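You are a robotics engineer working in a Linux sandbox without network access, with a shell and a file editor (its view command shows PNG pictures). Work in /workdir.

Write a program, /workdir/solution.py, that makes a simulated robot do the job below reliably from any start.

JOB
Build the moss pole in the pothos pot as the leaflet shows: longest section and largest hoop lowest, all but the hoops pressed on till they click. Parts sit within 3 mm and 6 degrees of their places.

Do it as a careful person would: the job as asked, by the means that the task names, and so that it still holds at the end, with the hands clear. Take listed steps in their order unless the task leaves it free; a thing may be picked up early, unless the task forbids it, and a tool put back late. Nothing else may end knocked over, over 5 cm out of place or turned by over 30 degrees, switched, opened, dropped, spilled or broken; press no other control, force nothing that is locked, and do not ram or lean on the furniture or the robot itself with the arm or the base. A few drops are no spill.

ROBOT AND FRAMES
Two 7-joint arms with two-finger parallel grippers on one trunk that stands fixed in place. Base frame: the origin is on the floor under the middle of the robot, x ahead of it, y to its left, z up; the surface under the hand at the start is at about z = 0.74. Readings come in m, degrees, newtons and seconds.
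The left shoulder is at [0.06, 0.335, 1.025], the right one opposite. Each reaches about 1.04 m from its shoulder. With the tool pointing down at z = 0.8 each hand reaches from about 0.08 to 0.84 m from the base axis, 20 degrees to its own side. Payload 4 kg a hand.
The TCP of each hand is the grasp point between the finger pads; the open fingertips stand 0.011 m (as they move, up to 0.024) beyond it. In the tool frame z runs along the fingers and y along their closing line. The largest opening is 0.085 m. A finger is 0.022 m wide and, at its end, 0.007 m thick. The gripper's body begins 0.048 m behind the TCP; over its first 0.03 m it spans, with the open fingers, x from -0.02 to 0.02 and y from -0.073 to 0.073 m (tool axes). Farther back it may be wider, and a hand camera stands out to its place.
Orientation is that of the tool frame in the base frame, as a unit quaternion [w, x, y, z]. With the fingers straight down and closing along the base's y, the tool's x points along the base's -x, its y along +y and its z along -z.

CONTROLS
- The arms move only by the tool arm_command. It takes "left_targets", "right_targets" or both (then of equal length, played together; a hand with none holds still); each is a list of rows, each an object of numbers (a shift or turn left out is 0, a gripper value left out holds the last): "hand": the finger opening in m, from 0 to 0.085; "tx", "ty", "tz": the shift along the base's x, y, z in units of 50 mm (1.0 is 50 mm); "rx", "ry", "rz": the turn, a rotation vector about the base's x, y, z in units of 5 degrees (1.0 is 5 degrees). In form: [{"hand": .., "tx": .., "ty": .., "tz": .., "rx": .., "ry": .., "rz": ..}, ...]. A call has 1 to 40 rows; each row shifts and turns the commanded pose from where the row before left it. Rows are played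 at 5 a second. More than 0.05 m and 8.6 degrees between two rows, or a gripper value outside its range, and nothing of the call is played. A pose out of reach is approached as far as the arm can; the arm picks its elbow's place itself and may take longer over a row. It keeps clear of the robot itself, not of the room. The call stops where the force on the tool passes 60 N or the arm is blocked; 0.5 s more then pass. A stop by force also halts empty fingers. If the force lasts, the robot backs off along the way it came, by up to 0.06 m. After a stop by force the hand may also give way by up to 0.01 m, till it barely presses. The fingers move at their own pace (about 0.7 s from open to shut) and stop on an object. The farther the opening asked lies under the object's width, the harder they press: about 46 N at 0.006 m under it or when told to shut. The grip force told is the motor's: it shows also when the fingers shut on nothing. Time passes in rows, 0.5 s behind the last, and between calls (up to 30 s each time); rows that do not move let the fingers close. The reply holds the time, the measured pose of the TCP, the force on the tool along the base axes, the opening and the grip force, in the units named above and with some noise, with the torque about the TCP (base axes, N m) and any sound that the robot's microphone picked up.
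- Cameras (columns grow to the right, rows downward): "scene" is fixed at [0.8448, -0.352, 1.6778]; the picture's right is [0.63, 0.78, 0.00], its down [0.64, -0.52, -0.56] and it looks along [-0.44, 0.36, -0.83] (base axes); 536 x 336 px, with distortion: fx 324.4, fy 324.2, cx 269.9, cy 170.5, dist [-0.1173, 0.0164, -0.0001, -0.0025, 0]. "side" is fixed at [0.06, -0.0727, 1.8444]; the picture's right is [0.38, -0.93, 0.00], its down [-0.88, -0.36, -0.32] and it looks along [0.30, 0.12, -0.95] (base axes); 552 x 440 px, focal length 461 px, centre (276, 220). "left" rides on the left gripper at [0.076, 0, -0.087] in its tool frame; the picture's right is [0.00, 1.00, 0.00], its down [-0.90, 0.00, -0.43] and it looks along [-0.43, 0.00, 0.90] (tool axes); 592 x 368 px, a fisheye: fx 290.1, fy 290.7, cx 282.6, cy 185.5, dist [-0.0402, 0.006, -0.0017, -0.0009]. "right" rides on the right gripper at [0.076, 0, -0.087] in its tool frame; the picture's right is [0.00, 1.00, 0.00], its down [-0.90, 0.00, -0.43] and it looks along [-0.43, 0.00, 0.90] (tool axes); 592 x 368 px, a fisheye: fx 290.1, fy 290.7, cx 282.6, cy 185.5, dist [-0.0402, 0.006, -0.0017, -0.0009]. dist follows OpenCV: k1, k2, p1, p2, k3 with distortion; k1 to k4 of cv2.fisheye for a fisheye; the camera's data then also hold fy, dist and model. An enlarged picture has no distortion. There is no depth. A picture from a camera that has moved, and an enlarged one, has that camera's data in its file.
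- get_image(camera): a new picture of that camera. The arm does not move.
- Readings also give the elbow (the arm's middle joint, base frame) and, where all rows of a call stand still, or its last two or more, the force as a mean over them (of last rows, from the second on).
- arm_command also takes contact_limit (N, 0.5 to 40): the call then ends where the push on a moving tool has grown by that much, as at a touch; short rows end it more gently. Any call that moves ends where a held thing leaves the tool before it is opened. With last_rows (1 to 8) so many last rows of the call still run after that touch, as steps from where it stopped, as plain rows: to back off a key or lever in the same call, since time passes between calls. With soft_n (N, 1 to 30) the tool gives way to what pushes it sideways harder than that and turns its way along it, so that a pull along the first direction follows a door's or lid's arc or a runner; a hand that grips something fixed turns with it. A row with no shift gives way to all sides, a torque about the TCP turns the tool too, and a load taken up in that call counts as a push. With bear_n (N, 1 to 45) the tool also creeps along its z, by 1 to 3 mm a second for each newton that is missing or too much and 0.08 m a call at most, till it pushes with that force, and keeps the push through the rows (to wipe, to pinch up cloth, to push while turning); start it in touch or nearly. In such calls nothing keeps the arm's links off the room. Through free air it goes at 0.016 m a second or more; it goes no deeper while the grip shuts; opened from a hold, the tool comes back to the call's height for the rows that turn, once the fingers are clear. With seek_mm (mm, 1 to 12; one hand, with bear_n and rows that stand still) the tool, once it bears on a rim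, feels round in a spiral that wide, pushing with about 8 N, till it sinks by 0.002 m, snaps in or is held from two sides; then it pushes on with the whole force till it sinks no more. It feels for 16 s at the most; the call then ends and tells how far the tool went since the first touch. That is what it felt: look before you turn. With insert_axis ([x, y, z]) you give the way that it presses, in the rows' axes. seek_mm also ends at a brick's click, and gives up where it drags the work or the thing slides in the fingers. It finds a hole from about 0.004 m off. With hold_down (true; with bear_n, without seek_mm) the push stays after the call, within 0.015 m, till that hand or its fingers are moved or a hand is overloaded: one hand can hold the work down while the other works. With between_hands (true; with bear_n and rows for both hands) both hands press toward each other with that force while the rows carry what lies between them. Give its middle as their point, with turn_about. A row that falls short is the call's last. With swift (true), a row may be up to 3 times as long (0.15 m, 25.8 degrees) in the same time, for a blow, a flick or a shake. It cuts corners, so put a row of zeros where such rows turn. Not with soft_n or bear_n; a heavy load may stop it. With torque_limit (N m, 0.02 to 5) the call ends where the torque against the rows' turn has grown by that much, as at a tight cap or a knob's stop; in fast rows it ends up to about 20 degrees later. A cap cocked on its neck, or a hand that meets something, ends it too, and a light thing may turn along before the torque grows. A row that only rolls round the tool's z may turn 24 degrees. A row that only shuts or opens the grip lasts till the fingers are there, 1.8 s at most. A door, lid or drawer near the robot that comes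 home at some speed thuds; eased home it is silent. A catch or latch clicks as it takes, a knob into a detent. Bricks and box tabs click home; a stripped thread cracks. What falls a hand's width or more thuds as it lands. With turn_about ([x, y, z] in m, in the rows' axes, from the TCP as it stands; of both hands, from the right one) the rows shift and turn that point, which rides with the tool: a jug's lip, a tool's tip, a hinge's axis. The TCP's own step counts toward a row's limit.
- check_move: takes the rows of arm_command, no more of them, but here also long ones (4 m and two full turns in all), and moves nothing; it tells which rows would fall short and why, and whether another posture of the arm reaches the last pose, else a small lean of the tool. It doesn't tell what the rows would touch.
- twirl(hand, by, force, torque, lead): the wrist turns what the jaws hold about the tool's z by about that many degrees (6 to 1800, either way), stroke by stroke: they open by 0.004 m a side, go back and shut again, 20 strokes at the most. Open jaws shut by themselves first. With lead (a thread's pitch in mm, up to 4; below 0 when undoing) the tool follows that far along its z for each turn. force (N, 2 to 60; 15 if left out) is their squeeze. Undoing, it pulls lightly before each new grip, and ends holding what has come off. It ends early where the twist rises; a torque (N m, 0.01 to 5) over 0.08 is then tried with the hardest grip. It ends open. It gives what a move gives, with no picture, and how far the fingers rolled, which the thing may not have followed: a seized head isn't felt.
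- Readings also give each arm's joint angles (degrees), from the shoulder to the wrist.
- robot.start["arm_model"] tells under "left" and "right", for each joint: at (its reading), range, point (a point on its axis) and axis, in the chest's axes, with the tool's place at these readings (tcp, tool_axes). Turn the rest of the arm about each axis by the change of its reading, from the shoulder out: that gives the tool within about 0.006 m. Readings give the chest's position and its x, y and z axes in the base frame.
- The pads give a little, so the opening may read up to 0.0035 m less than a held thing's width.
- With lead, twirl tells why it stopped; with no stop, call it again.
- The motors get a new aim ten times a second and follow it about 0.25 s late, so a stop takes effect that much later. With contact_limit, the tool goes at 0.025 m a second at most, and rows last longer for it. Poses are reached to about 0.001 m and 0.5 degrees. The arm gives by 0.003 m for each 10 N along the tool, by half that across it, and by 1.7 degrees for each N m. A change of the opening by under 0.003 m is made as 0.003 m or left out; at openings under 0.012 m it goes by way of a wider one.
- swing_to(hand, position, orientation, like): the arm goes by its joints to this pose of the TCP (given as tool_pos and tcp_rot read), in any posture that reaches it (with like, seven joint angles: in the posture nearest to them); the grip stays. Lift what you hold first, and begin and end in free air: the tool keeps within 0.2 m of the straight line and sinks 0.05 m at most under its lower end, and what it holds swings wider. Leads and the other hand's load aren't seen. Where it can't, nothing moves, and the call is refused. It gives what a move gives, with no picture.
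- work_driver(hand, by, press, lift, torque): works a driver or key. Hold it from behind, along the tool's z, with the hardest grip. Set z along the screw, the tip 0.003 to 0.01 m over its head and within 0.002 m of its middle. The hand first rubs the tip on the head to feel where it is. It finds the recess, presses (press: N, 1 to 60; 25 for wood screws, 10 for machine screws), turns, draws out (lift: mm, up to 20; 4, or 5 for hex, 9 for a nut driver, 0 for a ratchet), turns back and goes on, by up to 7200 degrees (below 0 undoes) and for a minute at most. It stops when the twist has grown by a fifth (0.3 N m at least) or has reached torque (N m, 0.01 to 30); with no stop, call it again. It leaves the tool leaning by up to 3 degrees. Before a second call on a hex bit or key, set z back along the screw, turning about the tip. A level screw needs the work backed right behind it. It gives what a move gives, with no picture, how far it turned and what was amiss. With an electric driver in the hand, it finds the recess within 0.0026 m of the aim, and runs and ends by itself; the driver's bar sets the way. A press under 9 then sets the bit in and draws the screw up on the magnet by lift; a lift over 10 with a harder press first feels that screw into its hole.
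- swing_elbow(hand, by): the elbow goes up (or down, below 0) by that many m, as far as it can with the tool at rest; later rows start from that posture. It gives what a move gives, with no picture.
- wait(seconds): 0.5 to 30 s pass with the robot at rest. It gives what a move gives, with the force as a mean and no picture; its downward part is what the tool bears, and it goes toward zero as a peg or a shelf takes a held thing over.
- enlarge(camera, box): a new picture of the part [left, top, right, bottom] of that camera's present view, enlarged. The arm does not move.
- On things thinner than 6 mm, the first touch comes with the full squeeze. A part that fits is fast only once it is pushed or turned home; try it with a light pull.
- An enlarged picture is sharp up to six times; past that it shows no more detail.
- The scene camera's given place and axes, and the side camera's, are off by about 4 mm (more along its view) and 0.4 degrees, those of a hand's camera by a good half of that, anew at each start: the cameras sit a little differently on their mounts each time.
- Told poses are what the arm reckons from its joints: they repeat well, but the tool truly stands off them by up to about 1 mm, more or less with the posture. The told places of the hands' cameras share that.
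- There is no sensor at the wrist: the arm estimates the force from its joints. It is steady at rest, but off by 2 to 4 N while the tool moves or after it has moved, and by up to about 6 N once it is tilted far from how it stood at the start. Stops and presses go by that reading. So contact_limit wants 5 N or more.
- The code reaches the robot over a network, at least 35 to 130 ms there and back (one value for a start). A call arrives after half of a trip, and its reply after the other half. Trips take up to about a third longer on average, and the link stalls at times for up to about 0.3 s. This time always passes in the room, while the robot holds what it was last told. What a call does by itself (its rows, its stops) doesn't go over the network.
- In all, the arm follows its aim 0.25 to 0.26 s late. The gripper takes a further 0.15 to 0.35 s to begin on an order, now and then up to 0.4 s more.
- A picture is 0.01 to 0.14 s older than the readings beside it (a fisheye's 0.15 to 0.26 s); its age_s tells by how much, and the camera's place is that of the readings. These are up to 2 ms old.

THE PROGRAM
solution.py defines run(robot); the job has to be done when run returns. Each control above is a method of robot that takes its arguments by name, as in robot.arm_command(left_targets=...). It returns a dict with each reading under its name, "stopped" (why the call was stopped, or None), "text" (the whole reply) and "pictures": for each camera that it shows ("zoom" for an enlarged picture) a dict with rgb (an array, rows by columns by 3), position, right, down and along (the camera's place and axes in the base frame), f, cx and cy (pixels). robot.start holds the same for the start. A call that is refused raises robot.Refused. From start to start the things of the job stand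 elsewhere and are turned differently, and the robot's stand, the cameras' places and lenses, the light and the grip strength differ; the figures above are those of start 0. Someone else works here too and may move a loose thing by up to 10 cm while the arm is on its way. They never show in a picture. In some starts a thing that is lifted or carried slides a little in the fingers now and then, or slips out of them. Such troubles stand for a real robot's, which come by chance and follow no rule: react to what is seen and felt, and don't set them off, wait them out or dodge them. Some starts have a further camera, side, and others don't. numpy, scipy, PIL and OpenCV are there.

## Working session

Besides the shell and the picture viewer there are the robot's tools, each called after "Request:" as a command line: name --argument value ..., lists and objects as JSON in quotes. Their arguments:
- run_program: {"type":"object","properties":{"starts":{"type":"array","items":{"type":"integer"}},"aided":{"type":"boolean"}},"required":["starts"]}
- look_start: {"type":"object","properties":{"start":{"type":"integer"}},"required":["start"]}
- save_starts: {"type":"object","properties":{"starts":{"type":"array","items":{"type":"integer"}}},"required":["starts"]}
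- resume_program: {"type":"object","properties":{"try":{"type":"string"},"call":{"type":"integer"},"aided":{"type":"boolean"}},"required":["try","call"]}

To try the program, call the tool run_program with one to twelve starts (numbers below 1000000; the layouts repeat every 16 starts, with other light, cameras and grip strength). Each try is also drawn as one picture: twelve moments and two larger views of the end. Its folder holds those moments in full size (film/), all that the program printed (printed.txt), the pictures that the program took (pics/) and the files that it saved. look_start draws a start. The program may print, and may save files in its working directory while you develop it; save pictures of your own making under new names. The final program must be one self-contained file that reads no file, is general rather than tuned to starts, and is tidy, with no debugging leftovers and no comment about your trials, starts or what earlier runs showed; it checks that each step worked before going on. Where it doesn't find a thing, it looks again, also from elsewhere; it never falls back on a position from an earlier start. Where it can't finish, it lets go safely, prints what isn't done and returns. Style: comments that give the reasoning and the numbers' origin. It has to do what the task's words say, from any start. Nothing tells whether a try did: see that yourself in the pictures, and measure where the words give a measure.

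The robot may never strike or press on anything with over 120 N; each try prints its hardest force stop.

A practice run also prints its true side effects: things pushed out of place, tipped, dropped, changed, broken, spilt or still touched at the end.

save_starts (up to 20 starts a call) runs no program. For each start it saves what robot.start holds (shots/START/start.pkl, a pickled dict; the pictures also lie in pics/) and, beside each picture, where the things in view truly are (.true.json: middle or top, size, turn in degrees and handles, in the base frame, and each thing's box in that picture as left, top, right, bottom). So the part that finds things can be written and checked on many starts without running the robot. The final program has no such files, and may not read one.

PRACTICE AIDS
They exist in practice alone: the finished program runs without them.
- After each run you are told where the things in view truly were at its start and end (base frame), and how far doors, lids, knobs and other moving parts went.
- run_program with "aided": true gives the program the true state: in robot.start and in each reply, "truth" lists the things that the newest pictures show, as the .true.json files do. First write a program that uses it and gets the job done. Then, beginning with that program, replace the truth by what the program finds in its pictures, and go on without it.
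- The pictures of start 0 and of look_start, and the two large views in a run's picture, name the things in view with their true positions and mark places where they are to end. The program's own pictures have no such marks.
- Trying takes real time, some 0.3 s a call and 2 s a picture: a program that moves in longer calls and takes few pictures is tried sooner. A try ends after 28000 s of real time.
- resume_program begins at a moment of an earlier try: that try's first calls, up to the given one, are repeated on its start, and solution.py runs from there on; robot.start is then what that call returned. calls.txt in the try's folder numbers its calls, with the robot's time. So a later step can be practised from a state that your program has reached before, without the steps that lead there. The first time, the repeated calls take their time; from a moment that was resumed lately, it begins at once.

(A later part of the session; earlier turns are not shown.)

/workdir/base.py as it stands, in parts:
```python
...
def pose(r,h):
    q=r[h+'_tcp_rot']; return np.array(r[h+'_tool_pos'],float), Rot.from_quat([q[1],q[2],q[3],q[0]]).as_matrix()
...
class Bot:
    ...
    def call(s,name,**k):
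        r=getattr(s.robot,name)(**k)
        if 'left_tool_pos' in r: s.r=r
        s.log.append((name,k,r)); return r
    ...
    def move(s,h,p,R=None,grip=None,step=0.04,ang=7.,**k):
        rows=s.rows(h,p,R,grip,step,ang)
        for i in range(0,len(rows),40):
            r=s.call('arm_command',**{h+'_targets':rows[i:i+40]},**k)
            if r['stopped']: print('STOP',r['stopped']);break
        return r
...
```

```bash
cd /workdir; cut -c1-200 runs/017_start2/log.txt | head -150
```

```text
   0.0 #0 > survey 
 113.1 #90 < survey ({'stake': [598.3, 358.2, 760.4], 'long section': [420.6, 360.9, 771.3], 'large hoop': [547.5, -153.9, 747.0], 'medium section': [445.0, 409.3, 770.9], 'medium hoop': [506.3, -295.
 113.1 #90 > inspect pot
 182.2 #108   find F0 n 3 sup 0.33/0.30 d ([1.2, 1.8, 0.7], 0.3)
 182.2 #108 < inspect [465.4, 36.3, 740.7] tilt 0.3
 182.2 #108 > inspect stake
 198.0 #118   find F1 n 3 sup 0.72/0.60 d ([-0.1, -0.1, 2.1], 0.9)
 198.0 #118 < inspect [598.2, 358.2, 762.4] tilt 89.9
 198.0 #118 < choose_pick left m-1.1 w18 slack14 th80v tilt10 exit0
 216.0 #126   last F2 sup 0.78 [0.8, 2.4, -0.0]
 226.8 #133 < take 0.018
 226.8 #133 > set_on stake
 227.9 #135   find F3 n 1 sup 0.74/0.48 d ([0.5, 0.6, 0.3], 1.3)
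 241.4 #140   find F4 n 1 sup 0.74/0.48 d ([0.0, 1.1, -0.5], 1.4)
 242.5 #141   find F5 n 0 sup 0.00/0.30 d None
 242.5 #141 SETBACK the pot is not where it should be
 244.3 #142 > survey 
 336.9 #220 < survey ({'long section': [420.7, 360.9, 770.5], 'large hoop': [547.6, -153.6, 747.2], 'medium section': [445.0, 409.3, 770.8], 'medium hoop': [506.2, -295.3, 747.6], 'short section': [34
 336.9 #220 > set_on stake
 354.5 #222   find F6 n 1 sup 0.80/0.48 d ([-4.1, -2.0, 13.3], 11.8)
 364.9 #228   find F7 n 1 sup 0.68/0.48 d ([0.4, 2.3, -0.1], 0.1)
 365.9 #229   find F8 n 0 sup 0.00/0.30 d None
 365.9 #229 SETBACK the pot is not where it should be
 367.7 #230 > survey 
 467.3 #312 < survey ({'long section': [420.8, 360.6, 770.2], 'large hoop': [547.6, -153.8, 747.4], 'medium section': [445.2, 409.4, 770.0], 'medium hoop': [506.3, -295.3, 747.3], 'short section': [34
 467.3 #312 > set_on stake
 483.2 #314   find F9 n 1 sup 0.86/0.48 d ([-0.1, -1.9, 8.1], 5.9)
 494.3 #319   find F10 n 1 sup 0.71/0.48 d ([0.5, 1.6, -0.5], 0.4)
 502.8 #327   find F11 n 2 sup 0.27/0.30 d ([-2.5, -1.7, 1.9], 0.3)
 502.8 #327 < measure_seat [462.0, 33.4, 784.0] tilt 0.0
 508.2 #331   find F12 n 1 sup 0.74/0.48 d ([-0.1, 0.0, 0.4], 0.1)
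 512.9 #337   find F13 n 1 sup 0.72/0.48 d ([-0.1, 0.3, 0.1], 0.1)
 518.7 #342   ! arm_command row 8 (left hand): TOUCH None [('left', [-0.2, -0.5, 0.6], 0.0176)]
 520.3 #343 SETBACK the stake caught on the pole's top
 521.9 #344 > set_on stake
 523.0 #346   find F14 n 1 sup 0.75/0.48 d ([-1.2, 1.3, 1.5], 1.9)
 525.9 #349   find F15 n 1 sup 0.79/0.48 d ([0.1, -0.1, -0.2], 0.1)
 539.1 #361   find F16 n 3 sup 0.28/0.30 d ([0.8, 3.7, -0.9], 0.4)
 539.1 #361 < measure_seat [462.9, 36.8, 783.1] tilt 0.0
 539.1 #361 SETBACK no clear way for the left arm
 545.6 #362 > set_on stake
 546.7 #364   find F17 n 1 sup 0.71/0.48 d ([0.1, -0.5, 0.5], 0.3)
 551.8 #368   find F18 n 1 sup 0.72/0.48 d ([0.1, 0.0, -0.6], 0.0)
 560.3 #376   find F19 n 2 sup 0.29/0.30 d ([-0.0, -1.8, 0.7], 0.1)
 560.3 #376 < measure_seat [462.8, 35.2, 783.7] tilt 0.0
 565.2 #380   find F20 n 1 sup 0.74/0.48 d ([-0.1, -0.4, 0.0], 0.1)
 567.5 #383   find F21 n 1 sup 0.75/0.48 d ([0.1, 0.2, 0.1], 0.1)
 574.1 #388 > let_go ('[463.0, 35.5, 801.2] tilt 0.1', [0.2, 0.2, 2.0])
 587.6 #401   find F22 n 3 sup 0.72/0.60 d ([0.6, 1.5, 0.0], 0.4)
 587.6 #401 < set_on (True, '[463.4, 36.7, 783.7] tilt 0.4')
 587.6 #401 > press stake
 602.9 #411   ! arm_command row 6 (left hand): TOUCH None [('left', [-1.5, -0.4, 0.8], 0.0)]
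 610.9 #421   ! arm_command  snap [('left', [-10.8, 7.1, 34.4], 0.0)]
 623.7 #434   find F23 n 3 sup 0.60/0.60 d ([-1.1, -1.9, -1.7], 0.5)
 623.7 #434 < press (None, '[462.3, 34.8, 782.0] tilt 0.2')
 623.7 #434 > inspect long section
 647.6 #447   find F24 n 3 sup 0.56/0.55 d ([-0.6, 0.3, 1.5], 0.3)
 647.6 #447 < inspect [420.3, 360.9, 771.7] tilt 90.4
 647.6 #447 < choose_pick left m-0.2 w18 slack14 th90v tilt15 exit0
 660.7 #454   last F25 sup 0.65 [0.4, 2.3, 0.9]
 669.6 #461 < take 0.0176
 669.6 #461 > set_on long section
 670.7 #463   find F26 n 1 sup 0.60/0.44 d ([-0.1, 3.0, 1.0], 0.4)
 681.4 #468   find F27 n 1 sup 0.60/0.44 d ([1.1, 0.1, 1.3], 0.9)
 682.5 #469   find F28 n 0 sup 0.00/0.60 d None
 682.5 #469 SETBACK the stake is not where it should be
 684.3 #470 > survey 
 779.4 #548 < survey ({'large hoop': [547.5, -153.9, 747.1], 'medium section': [447.9, 410.9, 768.8], 'medium hoop': [506.3, -295.2, 747.6], 'short section': [345.6, 223.0, 771.7], 'small hoop': [361.
 779.4 #548 > set_on long section
 797.2 #550   find F29 n 1 sup 0.63/0.44 d ([-0.7, -2.7, -0.4], 0.4)
 804.6 #554   find F30 n 1 sup 0.60/0.44 d ([0.6, 2.4, 0.2], 0.5)
 805.7 #555   find F31 n 0 sup 0.00/0.60 d None
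 805.7 #555 SETBACK the stake is not where it should be
 807.5 #556 > survey 
 900.4 #634 < survey ({'large hoop': [547.4, -153.7, 747.2], 'medium section': [448.3, 410.1, 771.6], 'medium hoop': [506.1, -295.4, 747.9], 'short section': [344.6, 223.4, 771.4], 'small hoop': [361.
 900.4 #634 > set_on long section
 918.7 #636   find F32 n 1 sup 0.66/0.44 d ([-0.5, -2.0, 7.2], 3.8)
 927.9 #640   find F33 n 1 sup 0.63/0.44 d ([0.2, 1.7, 0.5], 0.4)
 928.9 #641   find F34 n 0 sup 0.00/0.60 d None
 928.9 #641 SETBACK the stake is not where it should be
 930.8 #642 > survey 
1032.2 #722 < survey ({'large hoop': [547.5, -153.8, 747.6], 'medium section': [447.9, 411.2, 768.9], 'medium hoop': [506.2, -295.2, 747.7], 'short section': [344.3, 222.9, 771.4], 'small hoop': [361.
1032.2 #722 > set_on long section
1046.5 #724   find F35 n 1 sup 0.66/0.44 d ([-0.2, -1.7, -0.0], 0.4)
1057.9 #729   find F36 n 1 sup 0.62/0.44 d ([0.0, 1.8, 0.8], 0.4)
1059.0 #730   find F37 n 0 sup 0.00/0.60 d None
1059.0 #730 SETBACK the stake is not where it should be
1060.7 #731 > survey 
1156.4 #809 < survey ({'large hoop': [547.5, -153.8, 747.2], 'medium section': [447.8, 410.6, 769.9], 'medium hoop': [506.4, -295.2, 747.5], 'short section': [345.5, 223.4, 771.6], 'small hoop': [361.
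1156.4 #809 > set_on long section
1173.9 #811   find F38 n 1 sup 0.65/0.44 d ([-0.0, -1.7, -0.6], 0.3)
1183.5 #817   find F39 n 1 sup 0.61/0.44 d ([-0.1, 1.6, 0.6], 0.4)
1184.5 #818   find F40 n 0 sup 0.00/0.60 d None
1184.5 #818 SETBACK the stake is not where it should be
1186.3 #819 > survey 
1282.5 #899 < survey ({'large hoop': [547.5, -153.6, 747.2], 'medium section': [448.4, 409.8, 772.2], 'medium hoop': [506.2, -295.4, 747.4], 'short section': [344.8, 223.5, 771.5], 'small hoop': [361.
1282.5 #899 > set_on long section
1294.7 #901   find F41 n 1 sup 0.66/0.44 d ([0.1, -1.8, -0.5], 0.4)
1304.1 #907   find F42 n 1 sup 0.60/0.44 d ([0.0, 1.8, 0.3], 0.4)
1305.1 #908   find F43 n 0 sup 0.00/0.60 d None
1305.1 #908 SETBACK the stake is not where it should be
1306.8 #909 > survey 
1406.2 #989 < survey ({'large hoop': [547.5, -153.7, 747.4], 'medium section': [447.9, 411.0, 769.3], 'medium hoop': [506.3, -295.2, 747.5], 'short section': [344.4, 223.0, 771.6], 'small hoop': [361.
1406.2 #989 > set_on long section
1419.5 #991   find F44 n 1 sup 0.67/0.44 d ([2.8, -1.8, 1.2], 0.6)
1428.7 #995   find F45 n 1 sup 0.61/0.44 d ([0.1, 2.0, 0.3], 0.2)
1429.7 #996   find F46 n 0 sup 0.00/0.60 d None
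1429.7 #996 SETBACK the stake is not where it should be
1431.4 #997 > survey 
1501.9 #1052   ! swing_to ft hand): the held thing left the tool thud [('left', [-1.7, 0.2, -0.7], 0.0)]
1501.9 #1052 SETBACK the left arm was stopped (left hand): the held thing left the tool; the commanded pose is now the measured one
1503.5 #1053 > survey 
1592.4 #1129 < survey ({'long section': [456.8, 294.5, 770.4], 'large hoop': [547.5, -153.8, 747.3], 'medium section': [447.6, 409.8, 770.8], 'medium hoop': [506.4, -295.3, 747.2], 'short section': [3
1592.4 #1129 > inspect long section
1639.9 #1144   find F47 n 3 sup 0.64/0.55 d ([-0.5, -0.0, 1.2], 0.0)
1639.9 #1144 < inspect [456.4, 294.5, 771.6] tilt 90.3
1639.9 #1144 < choose_pick left m-0.3 w18 slack14 th90v tilt15 exit0
1655.9 #1152   last F48 sup 0.67 [0.3, 2.4, 1.0]
1665.0 #1159 < take 0.018
1665.0 #1159 > set_on long section
1666.1 #1161   find F49 n 1 sup 0.61/0.44 d ([-17.7, 1.7, 64.1], 37.8)
1676.8 #1167   find F50 n 1 sup 0.59/0.44 d ([0.6, 0.0, -0.0], 0.3)
1688.8 #1177   find F51 n 2 sup 0.63/0.60 d ([-0.1, 2.6, 0.6], 0.2)
1688.8 #1177 < measure_seat [463.9, 37.0, 836.6] tilt 0.0
1694.3 #1182   find F52 n 1 sup 0.61/0.44 d ([-0.1, 1.0, 0.1], 0.6)
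1699.2 #1188   find F53 n 1 sup 0.56/0.44 d ([0.0, -0.4, -0.2], 0.2)
1705.1 #1193 > let_go ('[464.6, 36.9, 837.5] tilt 0.3', [-1.5, 0.6, 5.0])
1723.5 #1209   find F54 n 3 sup 0.59/0.55 d ([-0.7, -0.0, 1.3], 0.5)
1723.5 #1209 < set_on (True, '[463.2, 37.0, 837.8] tilt 0.5')
1723.5 #1209 > press long section
1741.9 #1220   ! arm_command row 5 (right hand): TOUCH None [('right', [-1.3, -0.9, 3.8], 0.0)]
1746.1 #1225   ! arm_command  snap [('right', [-2.0, -1.3, 14.8], 0.0)]
1761.8 #1240   find F55 n 3 sup 0.53/0.55 d ([-0.8, -2.9, -1.5], 0.2)
1761.8 #1240 < press (None, '[462.4, 34.1, 836.3] tilt 0.5')
1761.8 #1240 > inspect large hoop
1794.5 #1255   find F56 n 3 sup 0.81/0.70 d ([-1.4, -0.9, 1.3], 0.4)
1794.5 #1255 < inspect [546.1, -154.8, 748.6] tilt 0.1
1794.5 #1255 < choose_pick right m-0.3 w36 slack14 th12v tilt12 exit0
1812.2 #1262   last F57 sup 0.80 [1.4, -0.0, 0.1]
1821.7 #1269 < take 0.036
1821.7 #1269 > set_on large hoop
1822.8 #1271   find F58 n 1 sup 0.78/0.56 d ([-0.4, -0.4, -0.0], 0.1)
1841.2 #1278   find F59 n 1 sup 0.72/0.56 d ([-0.9, -0.4, 0.5], 0.1)
1858.0 #1294   find F60 n 3 sup 0.53/0.55 d ([1.7, -1.2, 0.4], 0.1)
1858.0 #1294 < measure_seat [464.7, 32.6, 916.6] tilt 0.0
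1860.3 #1297   find F61 n 1 sup 0.73/0.56 d ([0.6, 0.1, -1.3], 0.3)
1862.6 #1300   find F62 n 1 sup 0.73/0.56 d ([0.2, -0.1, 0.2], 0.1)
1869.5 #1305 > let_go ('[465.1, 32.9, 916.0] tilt 0.1', [-0.9, 0.7, 2.4])
1887.5 #1322   find F63 n 3 sup 0.77/0.70 d ([0.4, 0.1, -0.4], 0.1)
1887.5 #1322 < set_on (True, '[465.0, 32.8, 916.3] tilt 0.1')
```

```bash
cd /workdir; grep -n -B14 -A8 "caught" runs/017_start7/log.txt | cut -c1-170 | sed -n 20,90p; echo ======; grep -n -B4 -A26 "lifting the" runs/017_start4/log.txt | cut -c1-170
```

```text
25- 258.5 #169 < measure_seat [523.1, 37.1, 783.8] tilt 0.0
26- 264.4 #173   find F11 n 1 sup 0.75/0.48 d ([0.3, 0.8, -0.2], 0.2)
27- 269.2 #179   find F12 n 1 sup 0.81/0.48 d ([-0.2, -0.3, 0.0], 0.1)
28- 276.4 #184   ! arm_command row 14 (left hand): TOUCH None [('left', [-1.2, 0.6, 2.7], 0.018)]
--
107- 994.5 #674   find F41 n 3 sup 0.58/0.55 d ([0.3, -1.3, 1.1], 0.0)
108- 994.5 #674 < inspect [549.1, 419.7, 772.0] tilt 90.5
109- 994.5 #674 < choose_pick left m0.2 w18 slack14 th80v tilt10 exit0
110-1011.8 #682   last F42 sup 0.73 [0.7, -0.2, 0.0]
111-1020.7 #689 < take 0.0177
112-1020.7 #689 > set_on medium section
113-1021.8 #691   find F43 n 1 sup 0.67/0.44 d ([0.3, -0.0, 0.7], 1.5)
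114-1032.9 #697   find F44 n 1 sup 0.55/0.44 d ([0.3, -0.0, -0.8], 0.5)
115-1051.5 #712   find F45 n 3 sup 0.54/0.70 d ([0.6, 2.0, 0.7], 0.6)
116-1051.5 #712 < measure_seat [318.3, 110.2, 929.9] tilt 0.0
117-1059.0 #716   find F46 n 1 sup 0.56/0.44 d ([-0.2, 0.2, -0.3], 0.1)
118-1063.7 #722   find F47 n 1 sup 0.57/0.44 d ([0.3, -0.1, -0.5], 0.4)
119-1068.2 #728   find F48 n 1 sup 0.58/0.44 d ([0.2, -0.1, 0.3], 0.0)
120-1073.5 #733   ! arm_command row 6 (left hand): TOUCH None [('left', [0.4, 1.4, -2.1], 0.0177)]
121:1074.9 #734 SETBACK the medium section caught on the pole's top
122-1076.5 #735 > set_on medium section
123-1077.6 #737   find F49 n 1 sup 0.55/0.44 d ([-0.3, -0.1, -0.0], 0.1)
124-1080.0 #740   find F50 n 1 sup 0.57/0.44 d ([0.0, 0.3, 0.2], 0.4)
125-1098.0 #754   find F51 n 3 sup 0.55/0.70 d ([-0.7, 1.0, -0.2], 0.2)
126-1098.0 #754 < measure_seat [317.7, 111.2, 929.7] tilt 0.0
127-1105.0 #758   find F52 n 1 sup 0.55/0.44 d ([-0.0, 0.1, -0.2], 0.0)
128-1109.7 #764   find F53 n 1 sup 0.56/0.44 d ([-0.0, -0.3, -0.1], 0.5)
129-1116.1 #769   ! arm_command row 10 (left hand): TOUCH None [('left', [0.4, 2.1, 1.0], 0.0177)]
--
155-1295.0 #907 > inspect short section
156-1321.8 #919   find F65 n 3 sup 0.56/0.55 d ([-0.7, -1.6, -0.8], 0.8)
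157-1321.8 #919 < inspect [482.9, 281.5, 771.3] tilt 90.0
158-1321.8 #919 < choose_pick left m-1.1 w45 slack8 th80v tilt10 exit0
159-1334.1 #924   last F66 sup 0.49 [0.5, 0.2, 0.4]
160-1343.5 #931 < take 0.0445
161-1343.5 #931 > set_on short section
162-1344.7 #933   find F67 n 1 sup 0.51/0.44 d ([0.5, -0.6, 0.0], 0.6)
163-1356.8 #939   find F68 n 1 sup 0.64/0.44 d ([-0.3, 0.7, -0.8], 0.5)
164-1368.5 #951   find F69 n 3 sup 0.64/0.70 d ([0.3, 1.8, 0.8], 0.4)
165-1368.5 #951 < measure_seat [317.7, 110.2, 1006.8] tilt 0.0
166-1371.0 #954   find F70 n 1 sup 0.64/0.44 d ([-0.2, -0.2, -0.3], 0.2)
167-1373.3 #957   find F71 n 1 sup 0.59/0.44 d ([0.1, 0.1, 0.3], 0.2)
168-1378.7 #962   ! arm_command row 7 (left hand): TOUCH None [('left', [0.6, 0.6, -1.9], 0.0439)]
169:1380.1 #963 SETBACK the short section caught on the pole's top
170-1381.7 #964 > set_on short section
171-1382.8 #966   find F72 n 1 sup 0.65/0.44 d ([0.4, -0.2, -0.2], 0.1)
172-1385.2 #969   find F73 n 1 sup 0.65/0.44 d ([-0.3, 0.3, -0.0], 0.1)
173-1395.6 #980   find F74 n 3 sup 0.65/0.70 d ([0.6, 1.0, -0.1], 0.2)
174-1395.6 #980 < measure_seat [318.3, 111.1, 1006.7] tilt 0.0
175-1398.0 #983   find F75 n 1 sup 0.63/0.44 d ([0.1, -0.3, 0.1], 0.1)
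176-1402.8 #989   find F76 n 1 sup 0.60/0.44 d ([0.3, 0.1, 0.3], 0.1)
177-1409.1 #994   ! arm_command row 10 (left hand): TOUCH None [('left', [0.5, 1.4, 0.4], 0.0439)]
======
107- 908.8 #626 < inspect [685.6, -436.2, 749.2] tilt 0.3
108- 908.8 #626 < choose_pick right m-0.3 w36 slack14 th24v tilt24 exit0
109- 916.4 #631   last F41 sup 0.80 [-0.1, 0.1, -0.2]
110- 924.6 #638   ! arm_command row 7 (right hand): the held thing left the tool None [('right', [-1.6, -1.3, 0.7], 0.0)]
111: 924.6 #638 SETBACK lifting the medium hoop was stopped
112- 926.2 #639 > survey 
113-1010.5 #716 < survey ({'medium hoop': [688.6, -435.4, 745.3], 'short section': [391.9, 320.0, 769.6], 'small hoop': [407.8, -135.2, 738.8], 'cup': [467.4, -385.9, 747
114-1010.5 #716 > inspect medium hoop
115-1041.8 #728   find F42 n 3 sup 0.63/0.70 d ([-2.4, -1.2, 3.6], 0.8)
116-1041.8 #728 < inspect [686.2, -436.5, 748.9] tilt 0.3
117-1041.8 #728 < choose_pick right m-0.4 w36 slack14 th24v tilt24 exit0
118-1053.0 #735   last F43 sup 0.80 [-0.8, 0.4, -0.1]
119-1061.9 #742 < take 0.036
120-1061.9 #742 > set_on medium hoop
121-1063.0 #744   find F44 n 1 sup 0.80/0.56 d ([0.4, 1.5, -0.4], 0.0)
122-1069.8 #749   find F45 n 1 sup 0.79/0.56 d ([0.4, -0.1, -0.2], 0.2)
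123-1088.0 #765   find F46 n 3 sup 0.45/0.55 d ([-2.4, 4.3, 3.1], 0.5)
124-1088.0 #765 < measure_seat [671.5, -44.7, 992.4] tilt 0.0
125-1094.3 #770   find F47 n 1 sup 0.78/0.56 d ([0.1, 0.1, -0.4], 0.1)
126-1098.7 #776   find F48 n 1 sup 0.78/0.56 d ([0.6, 0.3, 0.3], 0.1)
127-1102.9 #782   find F49 n 1 sup 0.78/0.56 d ([-0.1, 0.1, -0.2], 0.1)
128-1107.9 #787   ! arm_command row 7 (right hand): TOUCH None [('right', [-1.0, -0.5, 2.2], 0.0357)]
129-1109.3 #788 SETBACK the medium hoop caught on the pole's top
130-1110.8 #789 > set_on medium hoop
131-1111.9 #791   find F50 n 1 sup 0.78/0.56 d ([0.2, -0.4, -0.2], 0.6)
132-1113.4 #793   !REFUSED swing_to it found no way there; nothing moved [24.0, 38.0, 0.0, 39.0, -3.0, 88.0, -54.0] [645.1, -54.1, 1129.4]
133-1132.5 #802   find F51 n 1 sup 0.79/0.56 d ([1.0, -0.5, -0.1], 0.1)
134-1149.2 #817   find F52 n 3 sup 0.49/0.55 d ([0.3, 0.1, -0.3], 0.3)
135-1149.2 #817 < measure_seat [672.0, -44.8, 992.1] tilt 0.0
136-1151.7 #820   find F53 n 1 sup 0.78/0.56 d ([-0.1, 0.3, -0.3], 0.1)
137-1156.2 #826   find F54 n 1 sup 0.76/0.56 d ([-0.2, -0.2, -0.0], 0.2)
```

```bash
cd /workdir; grep -n -B8 -A8 "did not get round" runs/017_start7/log.txt | cut -c1-170; echo =====; grep -n -B4 -A10 "lifting the" runs/017_start3/log.txt | cut -c1-170; echo ====; grep -h "choose_pick" runs/017_start*/log.txt | awk '{print $5,$6,$7,$8,$9,$10,$11,$12}' | column -c 200
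```

```text
183-1445.1 #1026   ! arm_command  snap [('left', [1.1, 0.6, 17.3], 0.0)]
184-1462.0 #1041   find F78 n 3 sup 0.47/0.55 d ([0.4, 0.7, -0.8], 0.8)
185-1462.0 #1041 < press (None, '[318.3, 111.0, 1007.4] tilt 0.3')
186-1462.0 #1041 > inspect small hoop
187-1485.3 #1053   find F79 n 3 sup 0.71/0.70 d ([-0.8, -1.2, 1.8], 1.4)
188-1485.3 #1053 < inspect [350.0, -103.8, 745.6] tilt 7.4
189-1485.3 #1053 < choose_pick right m-0.1 w36 slack14 th12v tilt5 exit0
190-1494.6 #1059   last F80 sup 0.79 [2.3, -0.8, -0.8]
191:1504.6 #1067 SETBACK the fingers did not get round the small hoop
192-1504.6 #1067 > survey 
193-1601.1 #1143 < survey ({'small hoop': [383.9, -29.5, 738.3], 'cup': [451.4, -280.7, 748.8], 'lid': [390.6, -400.4, 747.0], 'pot': [318.7, 111.6, 740.0], 'stake': [318
194-1601.1 #1143 > inspect small hoop
195-1635.0 #1156   find F81 n 3 sup 0.69/0.70 d ([-0.7, -1.9, 1.3], 1.1)
196-1635.0 #1156 < inspect [383.2, -31.4, 739.6] tilt 0.7
197-1635.0 #1156 < choose_pick left m-0.3 w36 slack14 th24v tilt25 exit0
198-1655.3 #1165   last F82 sup 0.84 [3.0, 1.6, 0.7]
199-1665.9 #1172 < take 0.036
=====
71- 697.4 #489 < inspect [477.4, 292.1, 771.4] tilt 90.6
72- 697.4 #489 < choose_pick left m0.1 w18 slack14 th90v tilt1 exit0
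73- 711.9 #497   last F29 sup 0.69 [-1.5, 0.6, -0.7]
74- 720.8 #504   ! arm_command row 8 (left hand): the held thing left the tool None [('left', [-0.3, 1.4, -0.7], 0.0)]
75: 720.8 #504 SETBACK lifting the medium section was stopped
76- 722.4 #505 > survey 
77- 820.0 #584 < survey ({'medium section': [524.9, 316.0, 748.3], 'medium hoop': [531.3, -414.0, 748.8], 'short section': [304.6, 330.8, 770.5], 'small hoop': [307.6, -2
78- 820.0 #584 > inspect medium section
79- 846.8 #594   find F30 n 3 sup 0.57/0.55 d ([-0.1, -0.3, 0.1], 0.4)
80- 846.8 #594 < inspect [524.8, 315.7, 748.4] tilt 0.5
81- 846.8 #594 < choose_pick left m0.3 w18 slack14 th0v tilt0 exit0
82- 857.4 #601   last F31 sup 0.53 [-0.8, -0.1, -0.1]
83- 866.5 #608 < take 0.0177
84- 866.5 #608 > set_on medium section
85- 867.5 #610   find F32 n 1 sup 0.59/0.44 d ([0.4, -1.5, 1.2], 1.2)
====bash: column: command not found
```

```bash
cd /workdir; grep -l seek exp*.py hlp.py base.py; cut -c1-150 runs/017_start6/log.txt | grep -v "find F" | head -120; cat hlp.py | head -60
```

```text
   0.0 #0 > survey 
 110.3 #90 < survey ({'stake': [420.7, 359.9, 770.3], 'long section': [575.8, 520.9, 770.1], 'large hoop': [569.5, -76.9, 747.5], 'medium section': [6
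 110.3 #90 > inspect pot
 164.8 #107 < inspect [503.6, 118.6, 740.4] tilt 0.1
 164.8 #107 > inspect stake
 194.9 #121 < inspect [420.3, 359.3, 771.4] tilt 89.8
 194.9 #121 < choose_pick left m-0.3 w18 slack14 th60v tilt31 exit0
 215.7 #128   last F2 sup 0.66 [-0.6, -0.5, 0.0]
 224.8 #135 < take 0.0176
 224.8 #135 > set_on stake
 258.0 #159 < measure_seat [501.1, 118.3, 782.2] tilt 0.0
 276.0 #175 > let_go ('[501.1, 117.7, 798.5] tilt 0.1', [3.0, -0.8, 0.4])
 287.2 #186 < set_on (True, '[503.0, 119.3, 782.8] tilt 0.4')
 287.2 #186 > press stake
 302.4 #196   ! arm_command row 5 (left hand): TOUCH None [('left', [2.5, 0.6, 2.1], 0.0)]
 306.4 #201   ! arm_command  snap [('left', [-1.5, 1.8, 17.4], 0.0)]
 317.1 #212 < press (None, '[502.8, 117.8, 781.2] tilt 0.3')
 317.1 #212 > inspect long section
 336.6 #225 < inspect [563.7, 503.6, 771.4] tilt 90.4
 336.6 #225 < choose_pick left m0.1 w18 slack14 th90v tilt5 exit0
 352.4 #233   last F11 sup 0.70 [-0.9, 0.1, 0.3]
 361.7 #240 < take 0.0176
 361.7 #240 > set_on long section
 385.3 #254 < measure_seat [502.6, 118.1, 836.0] tilt 0.0
 400.2 #267 > let_go ('[503.1, 118.3, 836.7] tilt 0.0', [1.7, -1.6, 5.6])
 417.0 #281 < set_on (True, '[503.5, 118.9, 837.3] tilt 0.2')
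 417.0 #281 > press long section
 433.5 #292   ! arm_command row 5 (left hand): TOUCH None [('left', [0.5, 0.2, 1.1], 0.0)]
 438.4 #298   ! arm_command  snap [('left', [-0.6, 0.7, 18.1], 0.0)]
 451.9 #311 < press (None, '[501.8, 117.7, 836.0] tilt 0.3')
 451.9 #311 > inspect large hoop
 477.8 #324 < inspect [568.7, -76.7, 748.7] tilt 0.2
 477.8 #324 < choose_pick right m-0.3 w36 slack14 th24v tilt24 exit0
 490.0 #329   last F20 sup 0.80 [-1.3, 1.9, 0.4]
 499.8 #336 < take 0.0361
 499.8 #336 > set_on large hoop
 522.1 #357 < measure_seat [503.2, 119.0, 916.7] tilt 0.0
 537.5 #371 > let_go ('[503.4, 118.9, 916.6] tilt 0.3', [3.1, 0.0, 2.4])
 555.5 #386 < set_on (True, '[503.1, 118.6, 916.5] tilt 0.4')
 555.5 #386 > inspect medium section
 576.6 #398 < inspect [596.0, 541.2, 771.5] tilt 91.2
 576.6 #398 < choose_pick left m0.0 w45 slack14 th90v tilt1 exit0
 590.2 #406   last F28 sup 0.54 [-0.5, -0.2, 0.3]
 600.0 #413 < take 0.044
 600.0 #413 > set_on medium section
 629.9 #437 < measure_seat [503.2, 118.2, 929.7] tilt 0.0
 647.4 #453 > let_go ('[503.3, 118.3, 931.0] tilt 0.3', [1.5, -0.2, 6.1])
 666.2 #470 < set_on (True, '[503.4, 118.6, 931.4] tilt 0.1')
 666.2 #470 > press medium section
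 682.6 #481   ! arm_command row 5 (left hand): TOUCH None [('left', [0.9, -0.1, 2.3], 0.0)]
 685.0 #484   ! arm_command  snap [('left', [0.7, -0.4, 9.7], 0.0)]
 701.1 #499 < press (None, '[503.3, 118.2, 930.1] tilt 0.7')
 701.1 #499 > inspect medium hoop
 722.3 #511 < inspect [636.5, -239.6, 748.9] tilt 0.3
 722.3 #511 < choose_pick right m-0.3 w36 slack14 th12v tilt12 exit0
 736.3 #517   last F37 sup 0.81 [1.1, 1.2, -0.1]
 745.6 #524 < take 0.0361
 745.6 #524 > set_on medium hoop
 785.0 #549 < measure_seat [503.7, 119.5, 992.9] tilt 0.0
 800.1 #562 > let_go ('[504.5, 119.1, 993.1] tilt 0.2', [1.2, -1.0, 2.9])
 815.9 #577 < set_on (True, '[504.3, 119.3, 992.6] tilt 0.2')
 815.9 #577 > inspect short section
 845.1 #590 < inspect [467.6, 345.0, 771.7] tilt 90.4
 845.1 #590 < choose_pick left m0.1 w18 slack14 th90v tilt0 exit0
 856.0 #597   last F45 sup 0.55 [-0.3, 0.5, -0.3]
 865.5 #604 < take 0.0176
 865.5 #604 > set_on short section
 894.6 #625 < measure_seat [503.6, 118.5, 1006.1] tilt 0.0
 911.6 #640 > let_go ('[503.4, 118.9, 1007.4] tilt 0.1', [1.4, -0.9, 5.4])
 930.6 #657 < set_on (True, '[503.4, 119.1, 1007.7] tilt 0.2')
 930.6 #657 > press short section
 946.5 #666   ! arm_command row 5 (left hand): TOUCH None [('left', [1.2, 1.0, 1.9], 0.0)]
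 950.6 #671   ! arm_command  snap [('left', [0.5, 1.2, 14.8], 0.0)]
 966.1 #686 < press (None, '[503.4, 118.4, 1006.8] tilt 0.4')
 966.1 #686 > inspect small hoop
 991.9 #700 < inspect [350.6, 57.2, 739.7] tilt 0.2
 991.9 #700 < choose_pick left m-0.1 w36 slack14 th0v tilt0 exit0
1010.3 #707   last F54 sup 0.80 [-0.8, 0.3, -0.3]
1020.1 #714 < take 0.0361
1020.1 #714 > set_on small hoop
1052.6 #737 < measure_seat [503.2, 118.1, 1050.7] tilt 0.0
1075.5 #759 > let_go ('[502.8, 117.9, 1050.7] tilt 0.1', [0.4, -0.8, 1.8])
1092.8 #774 < set_on (True, '[503.0, 117.6, 1050.4] tilt 0.6')
1092.8 #774 > inspect cup
1114.3 #786 < inspect [373.0, -187.1, 749.4] tilt 0.2
1114.3 #786 < choose_pick right m0.3 w48 slack14 th40v tilt40 exit0
1124.7 #792   last F63 sup 0.72 [1.1, 0.4, 0.0]
1134.2 #799 < take 0.0487
1134.2 #799 > set_on cup
1167.7 #822 < measure_seat [503.7, 119.1, 1065.7] tilt 0.0
1185.6 #842 > let_go ('[503.2, 119.0, 1067.1] tilt 0.3', [2.9, 0.6, 3.3])
1199.0 #855 < set_on (True, '[503.5, 119.5, 1067.1] tilt 0.1')
1199.0 #855 > press cup
1217.6 #864   ! arm_command row 5 (left hand): TOUCH None [('left', [1.8, 1.2, 1.6], 0.0375)]
1223.3 #871   ! arm_command  snap [('left', [1.7, 1.4, 17.7], 0.0384)]
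1242.0 #888 < press (None, '[502.9, 117.8, 1064.8] tilt 0.0')
1242.0 #888 > inspect lid
1268.5 #901 < inspect [452.3, -310.6, 749.0] tilt 0.2
1268.5 #901 < choose_pick right m0.0 w56 slack14 th28v tilt28 exit0
1277.5 #907   last F73 sup 0.65 [-0.4, 0.3, -0.2]
1285.7 #912 < take 0.056
1285.7 #912 > set_on lid
1308.3 #930 < measure_seat [503.7, 119.4, 1107.9] tilt 0.0
1321.9 #944 > let_go ('[503.7, 119.6, 1109.5] tilt 0.1', [2.8, -0.1, 4.8])
1335.8 #957 < set_on (True, '[503.2, 118.9, 1109.9] tilt 1.2')
1335.8 #957 > press lid
1356.6 #967   ! arm_command row 5 (left hand): TOUCH None [('left', [1.7, 1.2, 1.4], 0.0)]
1360.6 #972   ! arm_command  snap [('left', [1.8, 1.0, 12.8], 0.0)]
1378.4 #989 < press (None, '[503.5, 118.2, 1107.9] tilt 0.3')
np.set_printoptions(precision=4,suppress=True,linewidth=170)
UP=np.array([0,0,1.])
def unit(v): v=np.array(v,float);return v/np.linalg.norm(v)
def ext(w): return 0.011+0.057*(np.sqrt(1-((w-0.011)/0.114)**2)-0.76)
class B2(Bot):
    def __init__(s,robot):
        super().__init__(robot); s.K={h:Kin(robot.start if 'arm_model' in robot.start else pickle.load(open('/workdir/shots/0/start.pkl','rb')),h) for h in('left','right')}
        if 'left' not in robot.start['pictures'] or 'right' not in robot.start['pictures']: s.c0=pickle.load(open('/workdir/shots/0/start.pkl','rb'))['pictures']
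    def rep(s,tag,h,names=()):
        r=s.r;print(tag,r['t'],r[h+'_tool_pos'],'F',r[h+'_force'],'w',r[h+'_width'],r[h+'_gripper_force'],r['stopped'] or '',[l for l in r['text'].split('\n') if not l.startswith(('left_','right_','chest','t:','left joints','right joints','truth'))])
        if names:
            r=s.call('get_image',camera='side');print('    ',[(t['name'],t['centre'],t['tilt']) for t in r['truth'] if any(n in t['name'] for n in names)])
    def go(s,h,p,R):
        qs=[q for q in s.K[h].ik(np.array(p),R) if (np.abs(q)<[175,126,175,145,175,117,175]).all()]
        q=min(qs,key=lambda q:abs(q[4]))
        r=s.swing(h,p,R,like=[float(v) for v in q]);print('go',q.round(),r[h+'_joint angles'],r['stopped'])
def tilted(theta,head,camup=True):
    # tool leaning by theta, wrist toward heading head
    t=np.radians(theta);d=np.array([np.cos(np.radians(head)),np.sin(np.radians(head)),0])
    z=-UP*np.cos(t)-d*np.sin(t);x=UP*np.sin(t)-d*np.cos(t)
    return frame(z,x if camup else -x)
def dz(b,h,d,n=1,**k): return b.call('arm_command',**{h+'_targets':[{'tz':d/0.05/n}]*n},**k)
def press(b,h,S,ztop,name,R=None):
    R=down(0) if R is None else R
    p=np.array([S[0],S[1],ztop])-R[:,2]*0.0244
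    b.go(h,p+UP*0.1,R);b.move(h,p+UP*0.015,R,0.0);b.move(h,p+UP*0.008,R);b.rep('over',h)
    dz(b,h,-0.02,4,contact_limit=6);b.rep('touch',h)
    for k in range(12):
        r=dz(b,h,-0.0015);b.rep('step',h)
        if r[h+'_force'][2]>48 or r['stopped']:break
    b.rep('pressed',h,[name,'pothos']);dz(b,h,0.12,4);b.rep('up',h,[name,'pothos'])
def toltest(b,h,p2,R2,z0,depth,offs,name):
    for o in offs:
        o=np.array([o[0],o[1],0])*0.001
        b.move(h,p2+UP*z0+o,R2);b.move(h,p2+UP*z0+o,R2);f0=np.array(b.r[h+'_force']);p0=pose(b.r,h)[0]
        r=dz(b,h,-depth,8,contact_limit=8);p1=pose(r,h)[0]
        print('off',o[:2]*1e3,'start',(p0-p2)*1e3,'end',(p1-p2)*1e3,'dF',np.array(r[h+'_force'])-f0,bool(r['stopped']),r.get('heard',''),[(t['centre'],t['tilt']) for t in r['truth'] if name in t['name'] or 'pothos' in t['name']])
        dz(b,h,(p2[2]+z0-p1[2]),3)
```

```bash
cd /workdir; grep -h "choose_pick" runs/017_start*/log.txt | sed 's/.*choose_pick//' | sort | uniq -c | sort -k5 | awk '{printf "%s|", $0} END{print ""}' | tr -s ' ' | cut -c1-4500; grep -n -B3 -A3 "no clear way\|left the tool" runs/017_start8/log.txt | cut -c1-160; cat t7.py
```

```text
 1 left m0.3 w18 slack14 th0^ tilt0 exit0| 1 left m-0.1 w36 slack14 th0v tilt0 exit0| 1 left m0.3 w18 slack14 th0v tilt0 exit0| 1 right m-0.2 w36 slack14 th0v tilt1 exit0| 2 right m0.1 w56 slack14 th12v tilt11 exit0| 2 right m-0.1 w36 slack14 th12v tilt12 exit0| 2 right m0.1 w56 slack14 th12v tilt12 exit0| 3 right m-0.2 w36 slack14 th12v tilt12 exit0| 7 right m-0.3 w36 slack14 th12v tilt12 exit0| 1 left m-1.2 w36 slack14 th12v tilt21 exit0| 1 right m-0.1 w36 slack14 th12v tilt5 exit0| 1 right m0.3 w48 slack14 th15v tilt15 exit0| 3 right m0.4 w48 slack14 th15v tilt15 exit0| 1 right m-0.4 w36 slack14 th24v tilt24 exit0|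 3 right m-0.3 w36 slack14 th24v tilt24 exit0| 1 left m-0.3 w36 slack14 th24v tilt25 exit0| 1 right m0.0 w56 slack14 th28v tilt28 exit0| 1 right m-0.2 w56 slack14 th28v tilt9 exit0| 1 right m0.4 w48 slack14 th30v tilt30 exit0| 1 left m0.3 w18 slack14 th30v tilt39 exit0| 1 right m0.3 w48 slack14 th40v tilt39 exit0| 1 right m0.3 w48 slack14 th40v tilt40 exit0| 1 left m-0.6 w18 slack14 th40v tilt51 exit0| 1 left m0.0 w18 slack14 th50v tilt40 exit0| 1 left m0.3 w18 slack14 th50v tilt40 exit0| 1 left m0.2 w18 slack14 th60v tilt30 exit0| 1 left m-0.3 w18 slack14 th60v tilt31 exit0| 1 left m-0.0 w18 slack14 th70v tilt13 exit0| 1 left m0.0 w45 slack14 th70v tilt20 exit0| 1 right m-0.7 w18 slack14 th70v tilt20 exit0| 1 left m-0.4 w18 slack14 th70v tilt25 exit0| 1 left m-1.1 w18 slack14 th80v tilt10 exit0| 3 left m0.2 w18 slack14 th80v tilt10 exit0| 1 left m-0.5 w18 slack14 th80v tilt18 exit0| 4 left m0.1 w18 slack14 th90v tilt0 exit0| 1 left m0.0 w45 slack14 th90v tilt1 exit0| 1 left m0.1 w18 slack14 th90v tilt1 exit0| 1 left m-0.3 w18 slack14 th90v tilt15 exit0| 3 left m-0.2 w18 slack14 th90v tilt15 exit0| 1 left m0.1 w18 slack14 th90v tilt5 exit0| 1 left m-0.4 w18 slack6 th90v tilt15 exit0| 1 left m-1.1 w45 slack8 th80v tilt10 exit0| 1 STAGE left m-0.2 w18 slack14 th90^ tilt15 exit0| 1 STAGE left m-2.5 w45 slack8 th90v tilt15 exit15|
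12- 205.0 #128 > set_on stake
13- 206.0 #130   find F3 n 1 sup 0.80/0.48 d ([-0.4, 0.7, 0.4], 0.9)
14- 217.7 #137   find F4 n 1 sup 0.77/0.48 d ([0.8, 1.2, 0.8], 0.1)
15: 232.2 #147 SETBACK no clear way for the left arm
16- 238.6 #148 > set_on stake
17- 239.6 #150   find F5 n 1 sup 0.57/0.48 d ([-0.3, -0.4, 0.3], 0.1)
18- 244.3 #154   find F6 n 1 sup 0.78/0.48 d ([0.1, -0.2, -0.1], 0.0)
19: 257.3 #164 SETBACK no clear way for the left arm
20- 263.1 #165 > set_on stake
21- 264.1 #167   find F7 n 1 sup 0.60/0.48 d ([-0.4, 0.4, 0.0], 0.1)
22- 269.1 #171   find F8 n 1 sup 0.78/0.48 d ([0.1, -0.0, -0.2], 0.1)
--
51- 547.5 #372   find F21 n 0 sup 0.00/0.60 d None
52- 547.5 #372 SETBACK the stake is not where it should be
53- 549.2 #373 > survey 
54: 620.8 #431   ! swing_to ft hand): the held thing left the tool thud [('left', [1.0, -2.4, -2.4], 0.0)]
55: 620.8 #431 SETBACK the left arm was stopped (left hand): the held thing left the tool; the commanded pose is now the measured one
56- 622.4 #432 > survey 
57- 713.1 #510 < survey ({'long section': [664.1, 413.5, 762.3], 'large hoop': [544.0, -313.7, 747.1], 'medium section': [501.2, 387.6, 770.2], 'medium hoop': [
58- 713.1 #510 > inspect long section
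--
63- 757.5 #532 < take 0.0177
64- 757.5 #532 > set_on long section
65- 758.6 #534   find F24 n 1 sup 0.67/0.44 d ([-0.3, -0.0, -1.3], 1.1)
66: 758.6 #534 SETBACK no clear way for the left arm
67- 767.4 #535 > set_on long section
68- 768.5 #537   find F25 n 1 sup 0.67/0.44 d ([0.0, 0.3, 0.0], 0.2)
69- 781.4 #543   find F26 n 1 sup 0.57/0.44 d ([0.7, 2.1, 0.5], 0.3)
# offline: survey -> room -> plans for every part
from t2 import *
import functools
TN={'pot':'potted pothos','stake':'black stake','long section':'long coir section','medium section':'medium coir section','short section':'short coir section','cup':'white drip cup','lid':'yellow lid'}
def room_for(s):
    f=f'v/room{s}.pkl'
    if os.path.exists(f): return pickle.load(open(f,'rb'))
    P,T,F=pics(s,want=lambda t:t=='survey')
    PL={h:[Plan(p) for t,hh,p in P if hh==h] for h in HANDS};G=Ground(PL['left']+PL['right'])
    found=spot_all(G,[p for t,h,p in P],[POTHOS]+PARTS);G.colours=None
    P2=pics(s,want=lambda t:t!='survey')[0];poses={}
    for part in [POTHOS]+PARTS:
        V=[p for t,h,p in P2 if t==TN.get(part.name,part.name)];pose=found[part.name].pose
        if V:
            q=find(part.solid,pose,V,part.support,part is POTHOS)
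            if q is None: print('lost',part.name)
            else: pose=q
            if part.solid.ring is not None: pose=along_spokes(part.solid,pose,V)
        e=np.linalg.norm(pose.along(part.solid.height/2)-T[TN.get(part.name,part.name)]['centre'])
        if e>0.003 and part is not POTHOS:print(s,part.name,'off',e)
        poses[part.name]=(pose.p,pose.R)
    things={p.name:(p.solid,found[p.name].pose) for p in [POTHOS]+PARTS}
    r=(G.__dict__,poses,clutter_points(PL,G,things));pickle.dump(r,open(f,'wb'));return r
class Rb: pass
def setup(s):
    g,poses,cl=room_for(s);room=Room();room.ground=Ground.__new__(Ground);room.ground.__dict__=g;room.wall=room.ground.wall;room.clutter=cl
    room.things={p.name:(p.solid,Pose(*poses[p.name])) for p in [POTHOS]+PARTS}
    room.surveyed=max(0.92,*(np.hypot(*p.p[:2])+0.1 for _,p in room.things.values()))
    rb=Rb();rb.start=pickle.load(open(f'shots/{s}/start.pkl','rb'));return room,Hands(rb,room)
def desc(k,pose):
    if not k:return None
    t=pose@k.hold
    return f"{k.hand[0]} m{k.merit:.1f} w{k.grip.width*1e3:.0f}{'n'*(k.grip.slack<0.01)} th{angle(-k.hold.z,UP):.0f}{'^' if k.hold.R[2,0]>0 else 'v'} tilt{angle(-t.z,UP):.0f}"+('' if k.way_out[2]>0.999 else ' slant')
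if __name__=='__main__':
  for s in map(int,sys.argv[1:]):
    room,H=setup(s);below=POTHOS;o=[];t0=time.time()
    for part in PARTS:
        sol,bp=room.things[below.name];seat=Pose(bp.along(below.seat),np.eye(3));pose=room.things[part.name][1]
        pl=Planner(H,part,seat,bp.p[2]+sol.height,0.05);k=pl.pick(pose);d=desc(k,pose)
        if not k:
            k=pl.pick(pose,False);d='STAGE '+str(desc(k,pose))
            if k:
                t=pl.parking(k.hand,k.grip,k.hold)
                if t is None:d+=' NOPARK'
                else:q=t@k.hold.inverse();d+=' -> '+str(desc(pl.pick(q),q))
        room.things[part.name]=(part.fitted,seat);below=part
        pr=part.press is None or pl.pressing(seat)
        if not pr:d+=' NOPRESS'
        o.append(part.name[:3]+' '+d)
    print(s,'%.0fs'%(time.time()-t0),' | '.join(o),flush=True)
```

```bash
cd /workdir; sed -n '168,178p;260,270p' runs/017_start6/calls.txt; grep -n "let_go" runs/017_start6/log.txt | cut -c1-60; cat base.py | head -40
```

```text
168 268.0 s arm_command
169 269.1 s wait
170 269.2 s enlarge
171 270.1 s arm_command
172 270.9 s arm_command
173 271.8 s arm_command
174 272.6 s arm_command
175 276.0 s arm_command
176 277.2 s arm_command
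177 278.8 s arm_command
178 280.5 s swing_to
260 393.2 s arm_command
261 394.0 s arm_command
262 394.8 s arm_command
263 395.7 s arm_command
264 396.8 s wait
265 396.9 s enlarge
266 397.8 s arm_command
267 400.2 s arm_command
268 401.9 s arm_command
269 403.7 s arm_command
270 405.1 s swing_to
19: 276.0 #175 > let_go ('[501.1, 117.7, 798.5] tilt 0.1', [
40: 400.2 #267 > let_go ('[503.1, 118.3, 836.7] tilt 0.0', [
61: 537.5 #371 > let_go ('[503.4, 118.9, 916.6] tilt 0.3', [
77: 647.4 #453 > let_go ('[503.3, 118.3, 931.0] tilt 0.3', [
98: 800.1 #562 > let_go ('[504.5, 119.1, 993.1] tilt 0.2', [
114: 911.6 #640 > let_go ('[503.4, 118.9, 1007.4] tilt 0.1',
136:1075.5 #759 > let_go ('[502.8, 117.9, 1050.7] tilt 0.1',
153:1185.6 #842 > let_go ('[503.2, 119.0, 1067.1] tilt 0.3',
174:1321.9 #944 > let_go ('[503.7, 119.6, 1109.5] tilt 0.1',
import numpy as np, cv2, pickle
from scipy.spatial.transform import Rotation as Rot
def pose(r,h):
    q=r[h+'_tcp_rot']; return np.array(r[h+'_tool_pos'],float), Rot.from_quat([q[1],q[2],q[3],q[0]]).as_matrix()
def frame(z,x):
    z=np.array(z,float);z/=np.linalg.norm(z);x=np.array(x,float);x-=z*(x@z);x/=np.linalg.norm(x)
    return np.column_stack([x,np.cross(z,x),z])
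def down(deg): return frame([0,0,-1],[np.cos(np.radians(deg)),np.sin(np.radians(deg)),0])
def project(c,P):
    d=np.atleast_2d(P)-c['position']; x,y,z=d@c['right'],d@c['down'],d@c['along']
    if c.get('model')=='fisheye':
        r=np.hypot(x,y)+1e-12;t=np.arctan2(r,z);k=c['dist'];td=t*(1+k[0]*t**2+k[1]*t**4+k[2]*t**6+k[3]*t**8)
        return np.stack([c['f']*td*x/r+c['cx'],c['fy']*td*y/r+c['cy']],-1)
    return np.stack([c['f']*x/z+c['cx'],c.get('fy',c['f'])*y/z+c['cy']],-1)
CAMP=np.array([0.076,0,-0.087]);CAMR=np.array([[0,1,0],[-0.903,0,-0.43],[-0.43,0,0.903]])
class Bot:
    def __init__(s,robot): s.robot=robot;s.r=robot.start;s.log=[];s.c0=robot.start['pictures']
    def call(s,name,**k):
        r=getattr(s.robot,name)(**k)
        if 'left_tool_pos' in r: s.r=r
        s.log.append((name,k,r)); return r
    def rows(s,h,p,R=None,grip=None,step=0.04,ang=7.):
        p0,R0=pose(s.r,h); R=R0 if R is None else R
        d=np.array(p)-p0; w=np.degrees(Rot.from_matrix(R@R0.T).as_rotvec())
        n=int(max(np.ceil(np.linalg.norm(d)/step),np.ceil(np.linalg.norm(w)/ang),1))
        row=dict(zip(('tx','ty','tz','rx','ry','rz'),map(float,list(d/n/0.05)+list(w/n/5))))
        if grip is not None: row['hand']=grip
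        return [row]*n
    def move(s,h,p,R=None,grip=None,step=0.04,ang=7.,**k):
        rows=s.rows(h,p,R,grip,step,ang)
        for i in range(0,len(rows),40):
            r=s.call('arm_command',**{h+'_targets':rows[i:i+40]},**k)
            if r['stopped']: print('STOP',r['stopped']);break
        return r
    def grip(s,h,w): return s.call('arm_command',**{h+'_targets':[{'hand':w}]})
    def swing(s,h,p,R,**k):
        q=Rot.from_matrix(R).as_quat()
        return s.call('swing_to',hand=h,position=[float(v) for v in p],orientation=[float(q[i]) for i in(3,0,1,2)],**k)
    def cam(s,h):
        p,R=pose(s.r,h);c=dict(s.c0[h]);c['position']=p+R@CAMP
```

```bash
cd /workdir; cat > exp8.py <<'EOF'
def run(robot):
    b=Bot(robot);r=robot.start
    h='left' if r['left_gripper_force']>5 and r['left_width']>0.01 else 'right'
    p0,R=pose(r,h)
    def tr():
        r=b.call('get_image',camera='scene');return [(t['name'][:9],np.round(np.array(t['centre'])*1e3,1).tolist(),t['tilt']) for t in r['truth'] if np.hypot(t['centre'][0]-0.503,t['centre'][1]-0.118)<0.04][-3:]
    print(h,p0,tr())
    for o in [(3,0),(0,4),(-4,2),(-2,-5),(6,3)]:
        o=np.array([*o,0])*1e-3
        for _ in range(2):b.move(h,p0+o,R)
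        r=b.call('arm_command',**{h+'_targets':[{'tz':-0.05}]*7},contact_limit=8)
        print('off',o[:2]*1e3,'end',((pose(r,h)[0]-p0)*1e3).round(1),bool(r['stopped']),r[h+'_force'])
        t=r['t'];r=b.call('arm_command',**{h+'_targets':[{'tz':0.0}]*2},bear_n=8,seek_mm=7,insert_axis=[0,0,-1])
        print('  seek %.1fs'%(r['t']-t),((pose(r,h)[0]-p0)*1e3).round(1),r[h+'_force'],r['stopped'],r.get('heard'),[l for l in r['text'].split('\n') if not l.startswith(('left_','right_','chest','t:','left joints','right joints','truth'))])
        print('  ',tr())
        if r.get('heard'):break
        p=pose(r,h)[0];b.move(h,[p[0],p[1],p0[2]],R,step=0.005)
EOF
cat base.py exp8.py > solution.py
```

```text
(no output)
```

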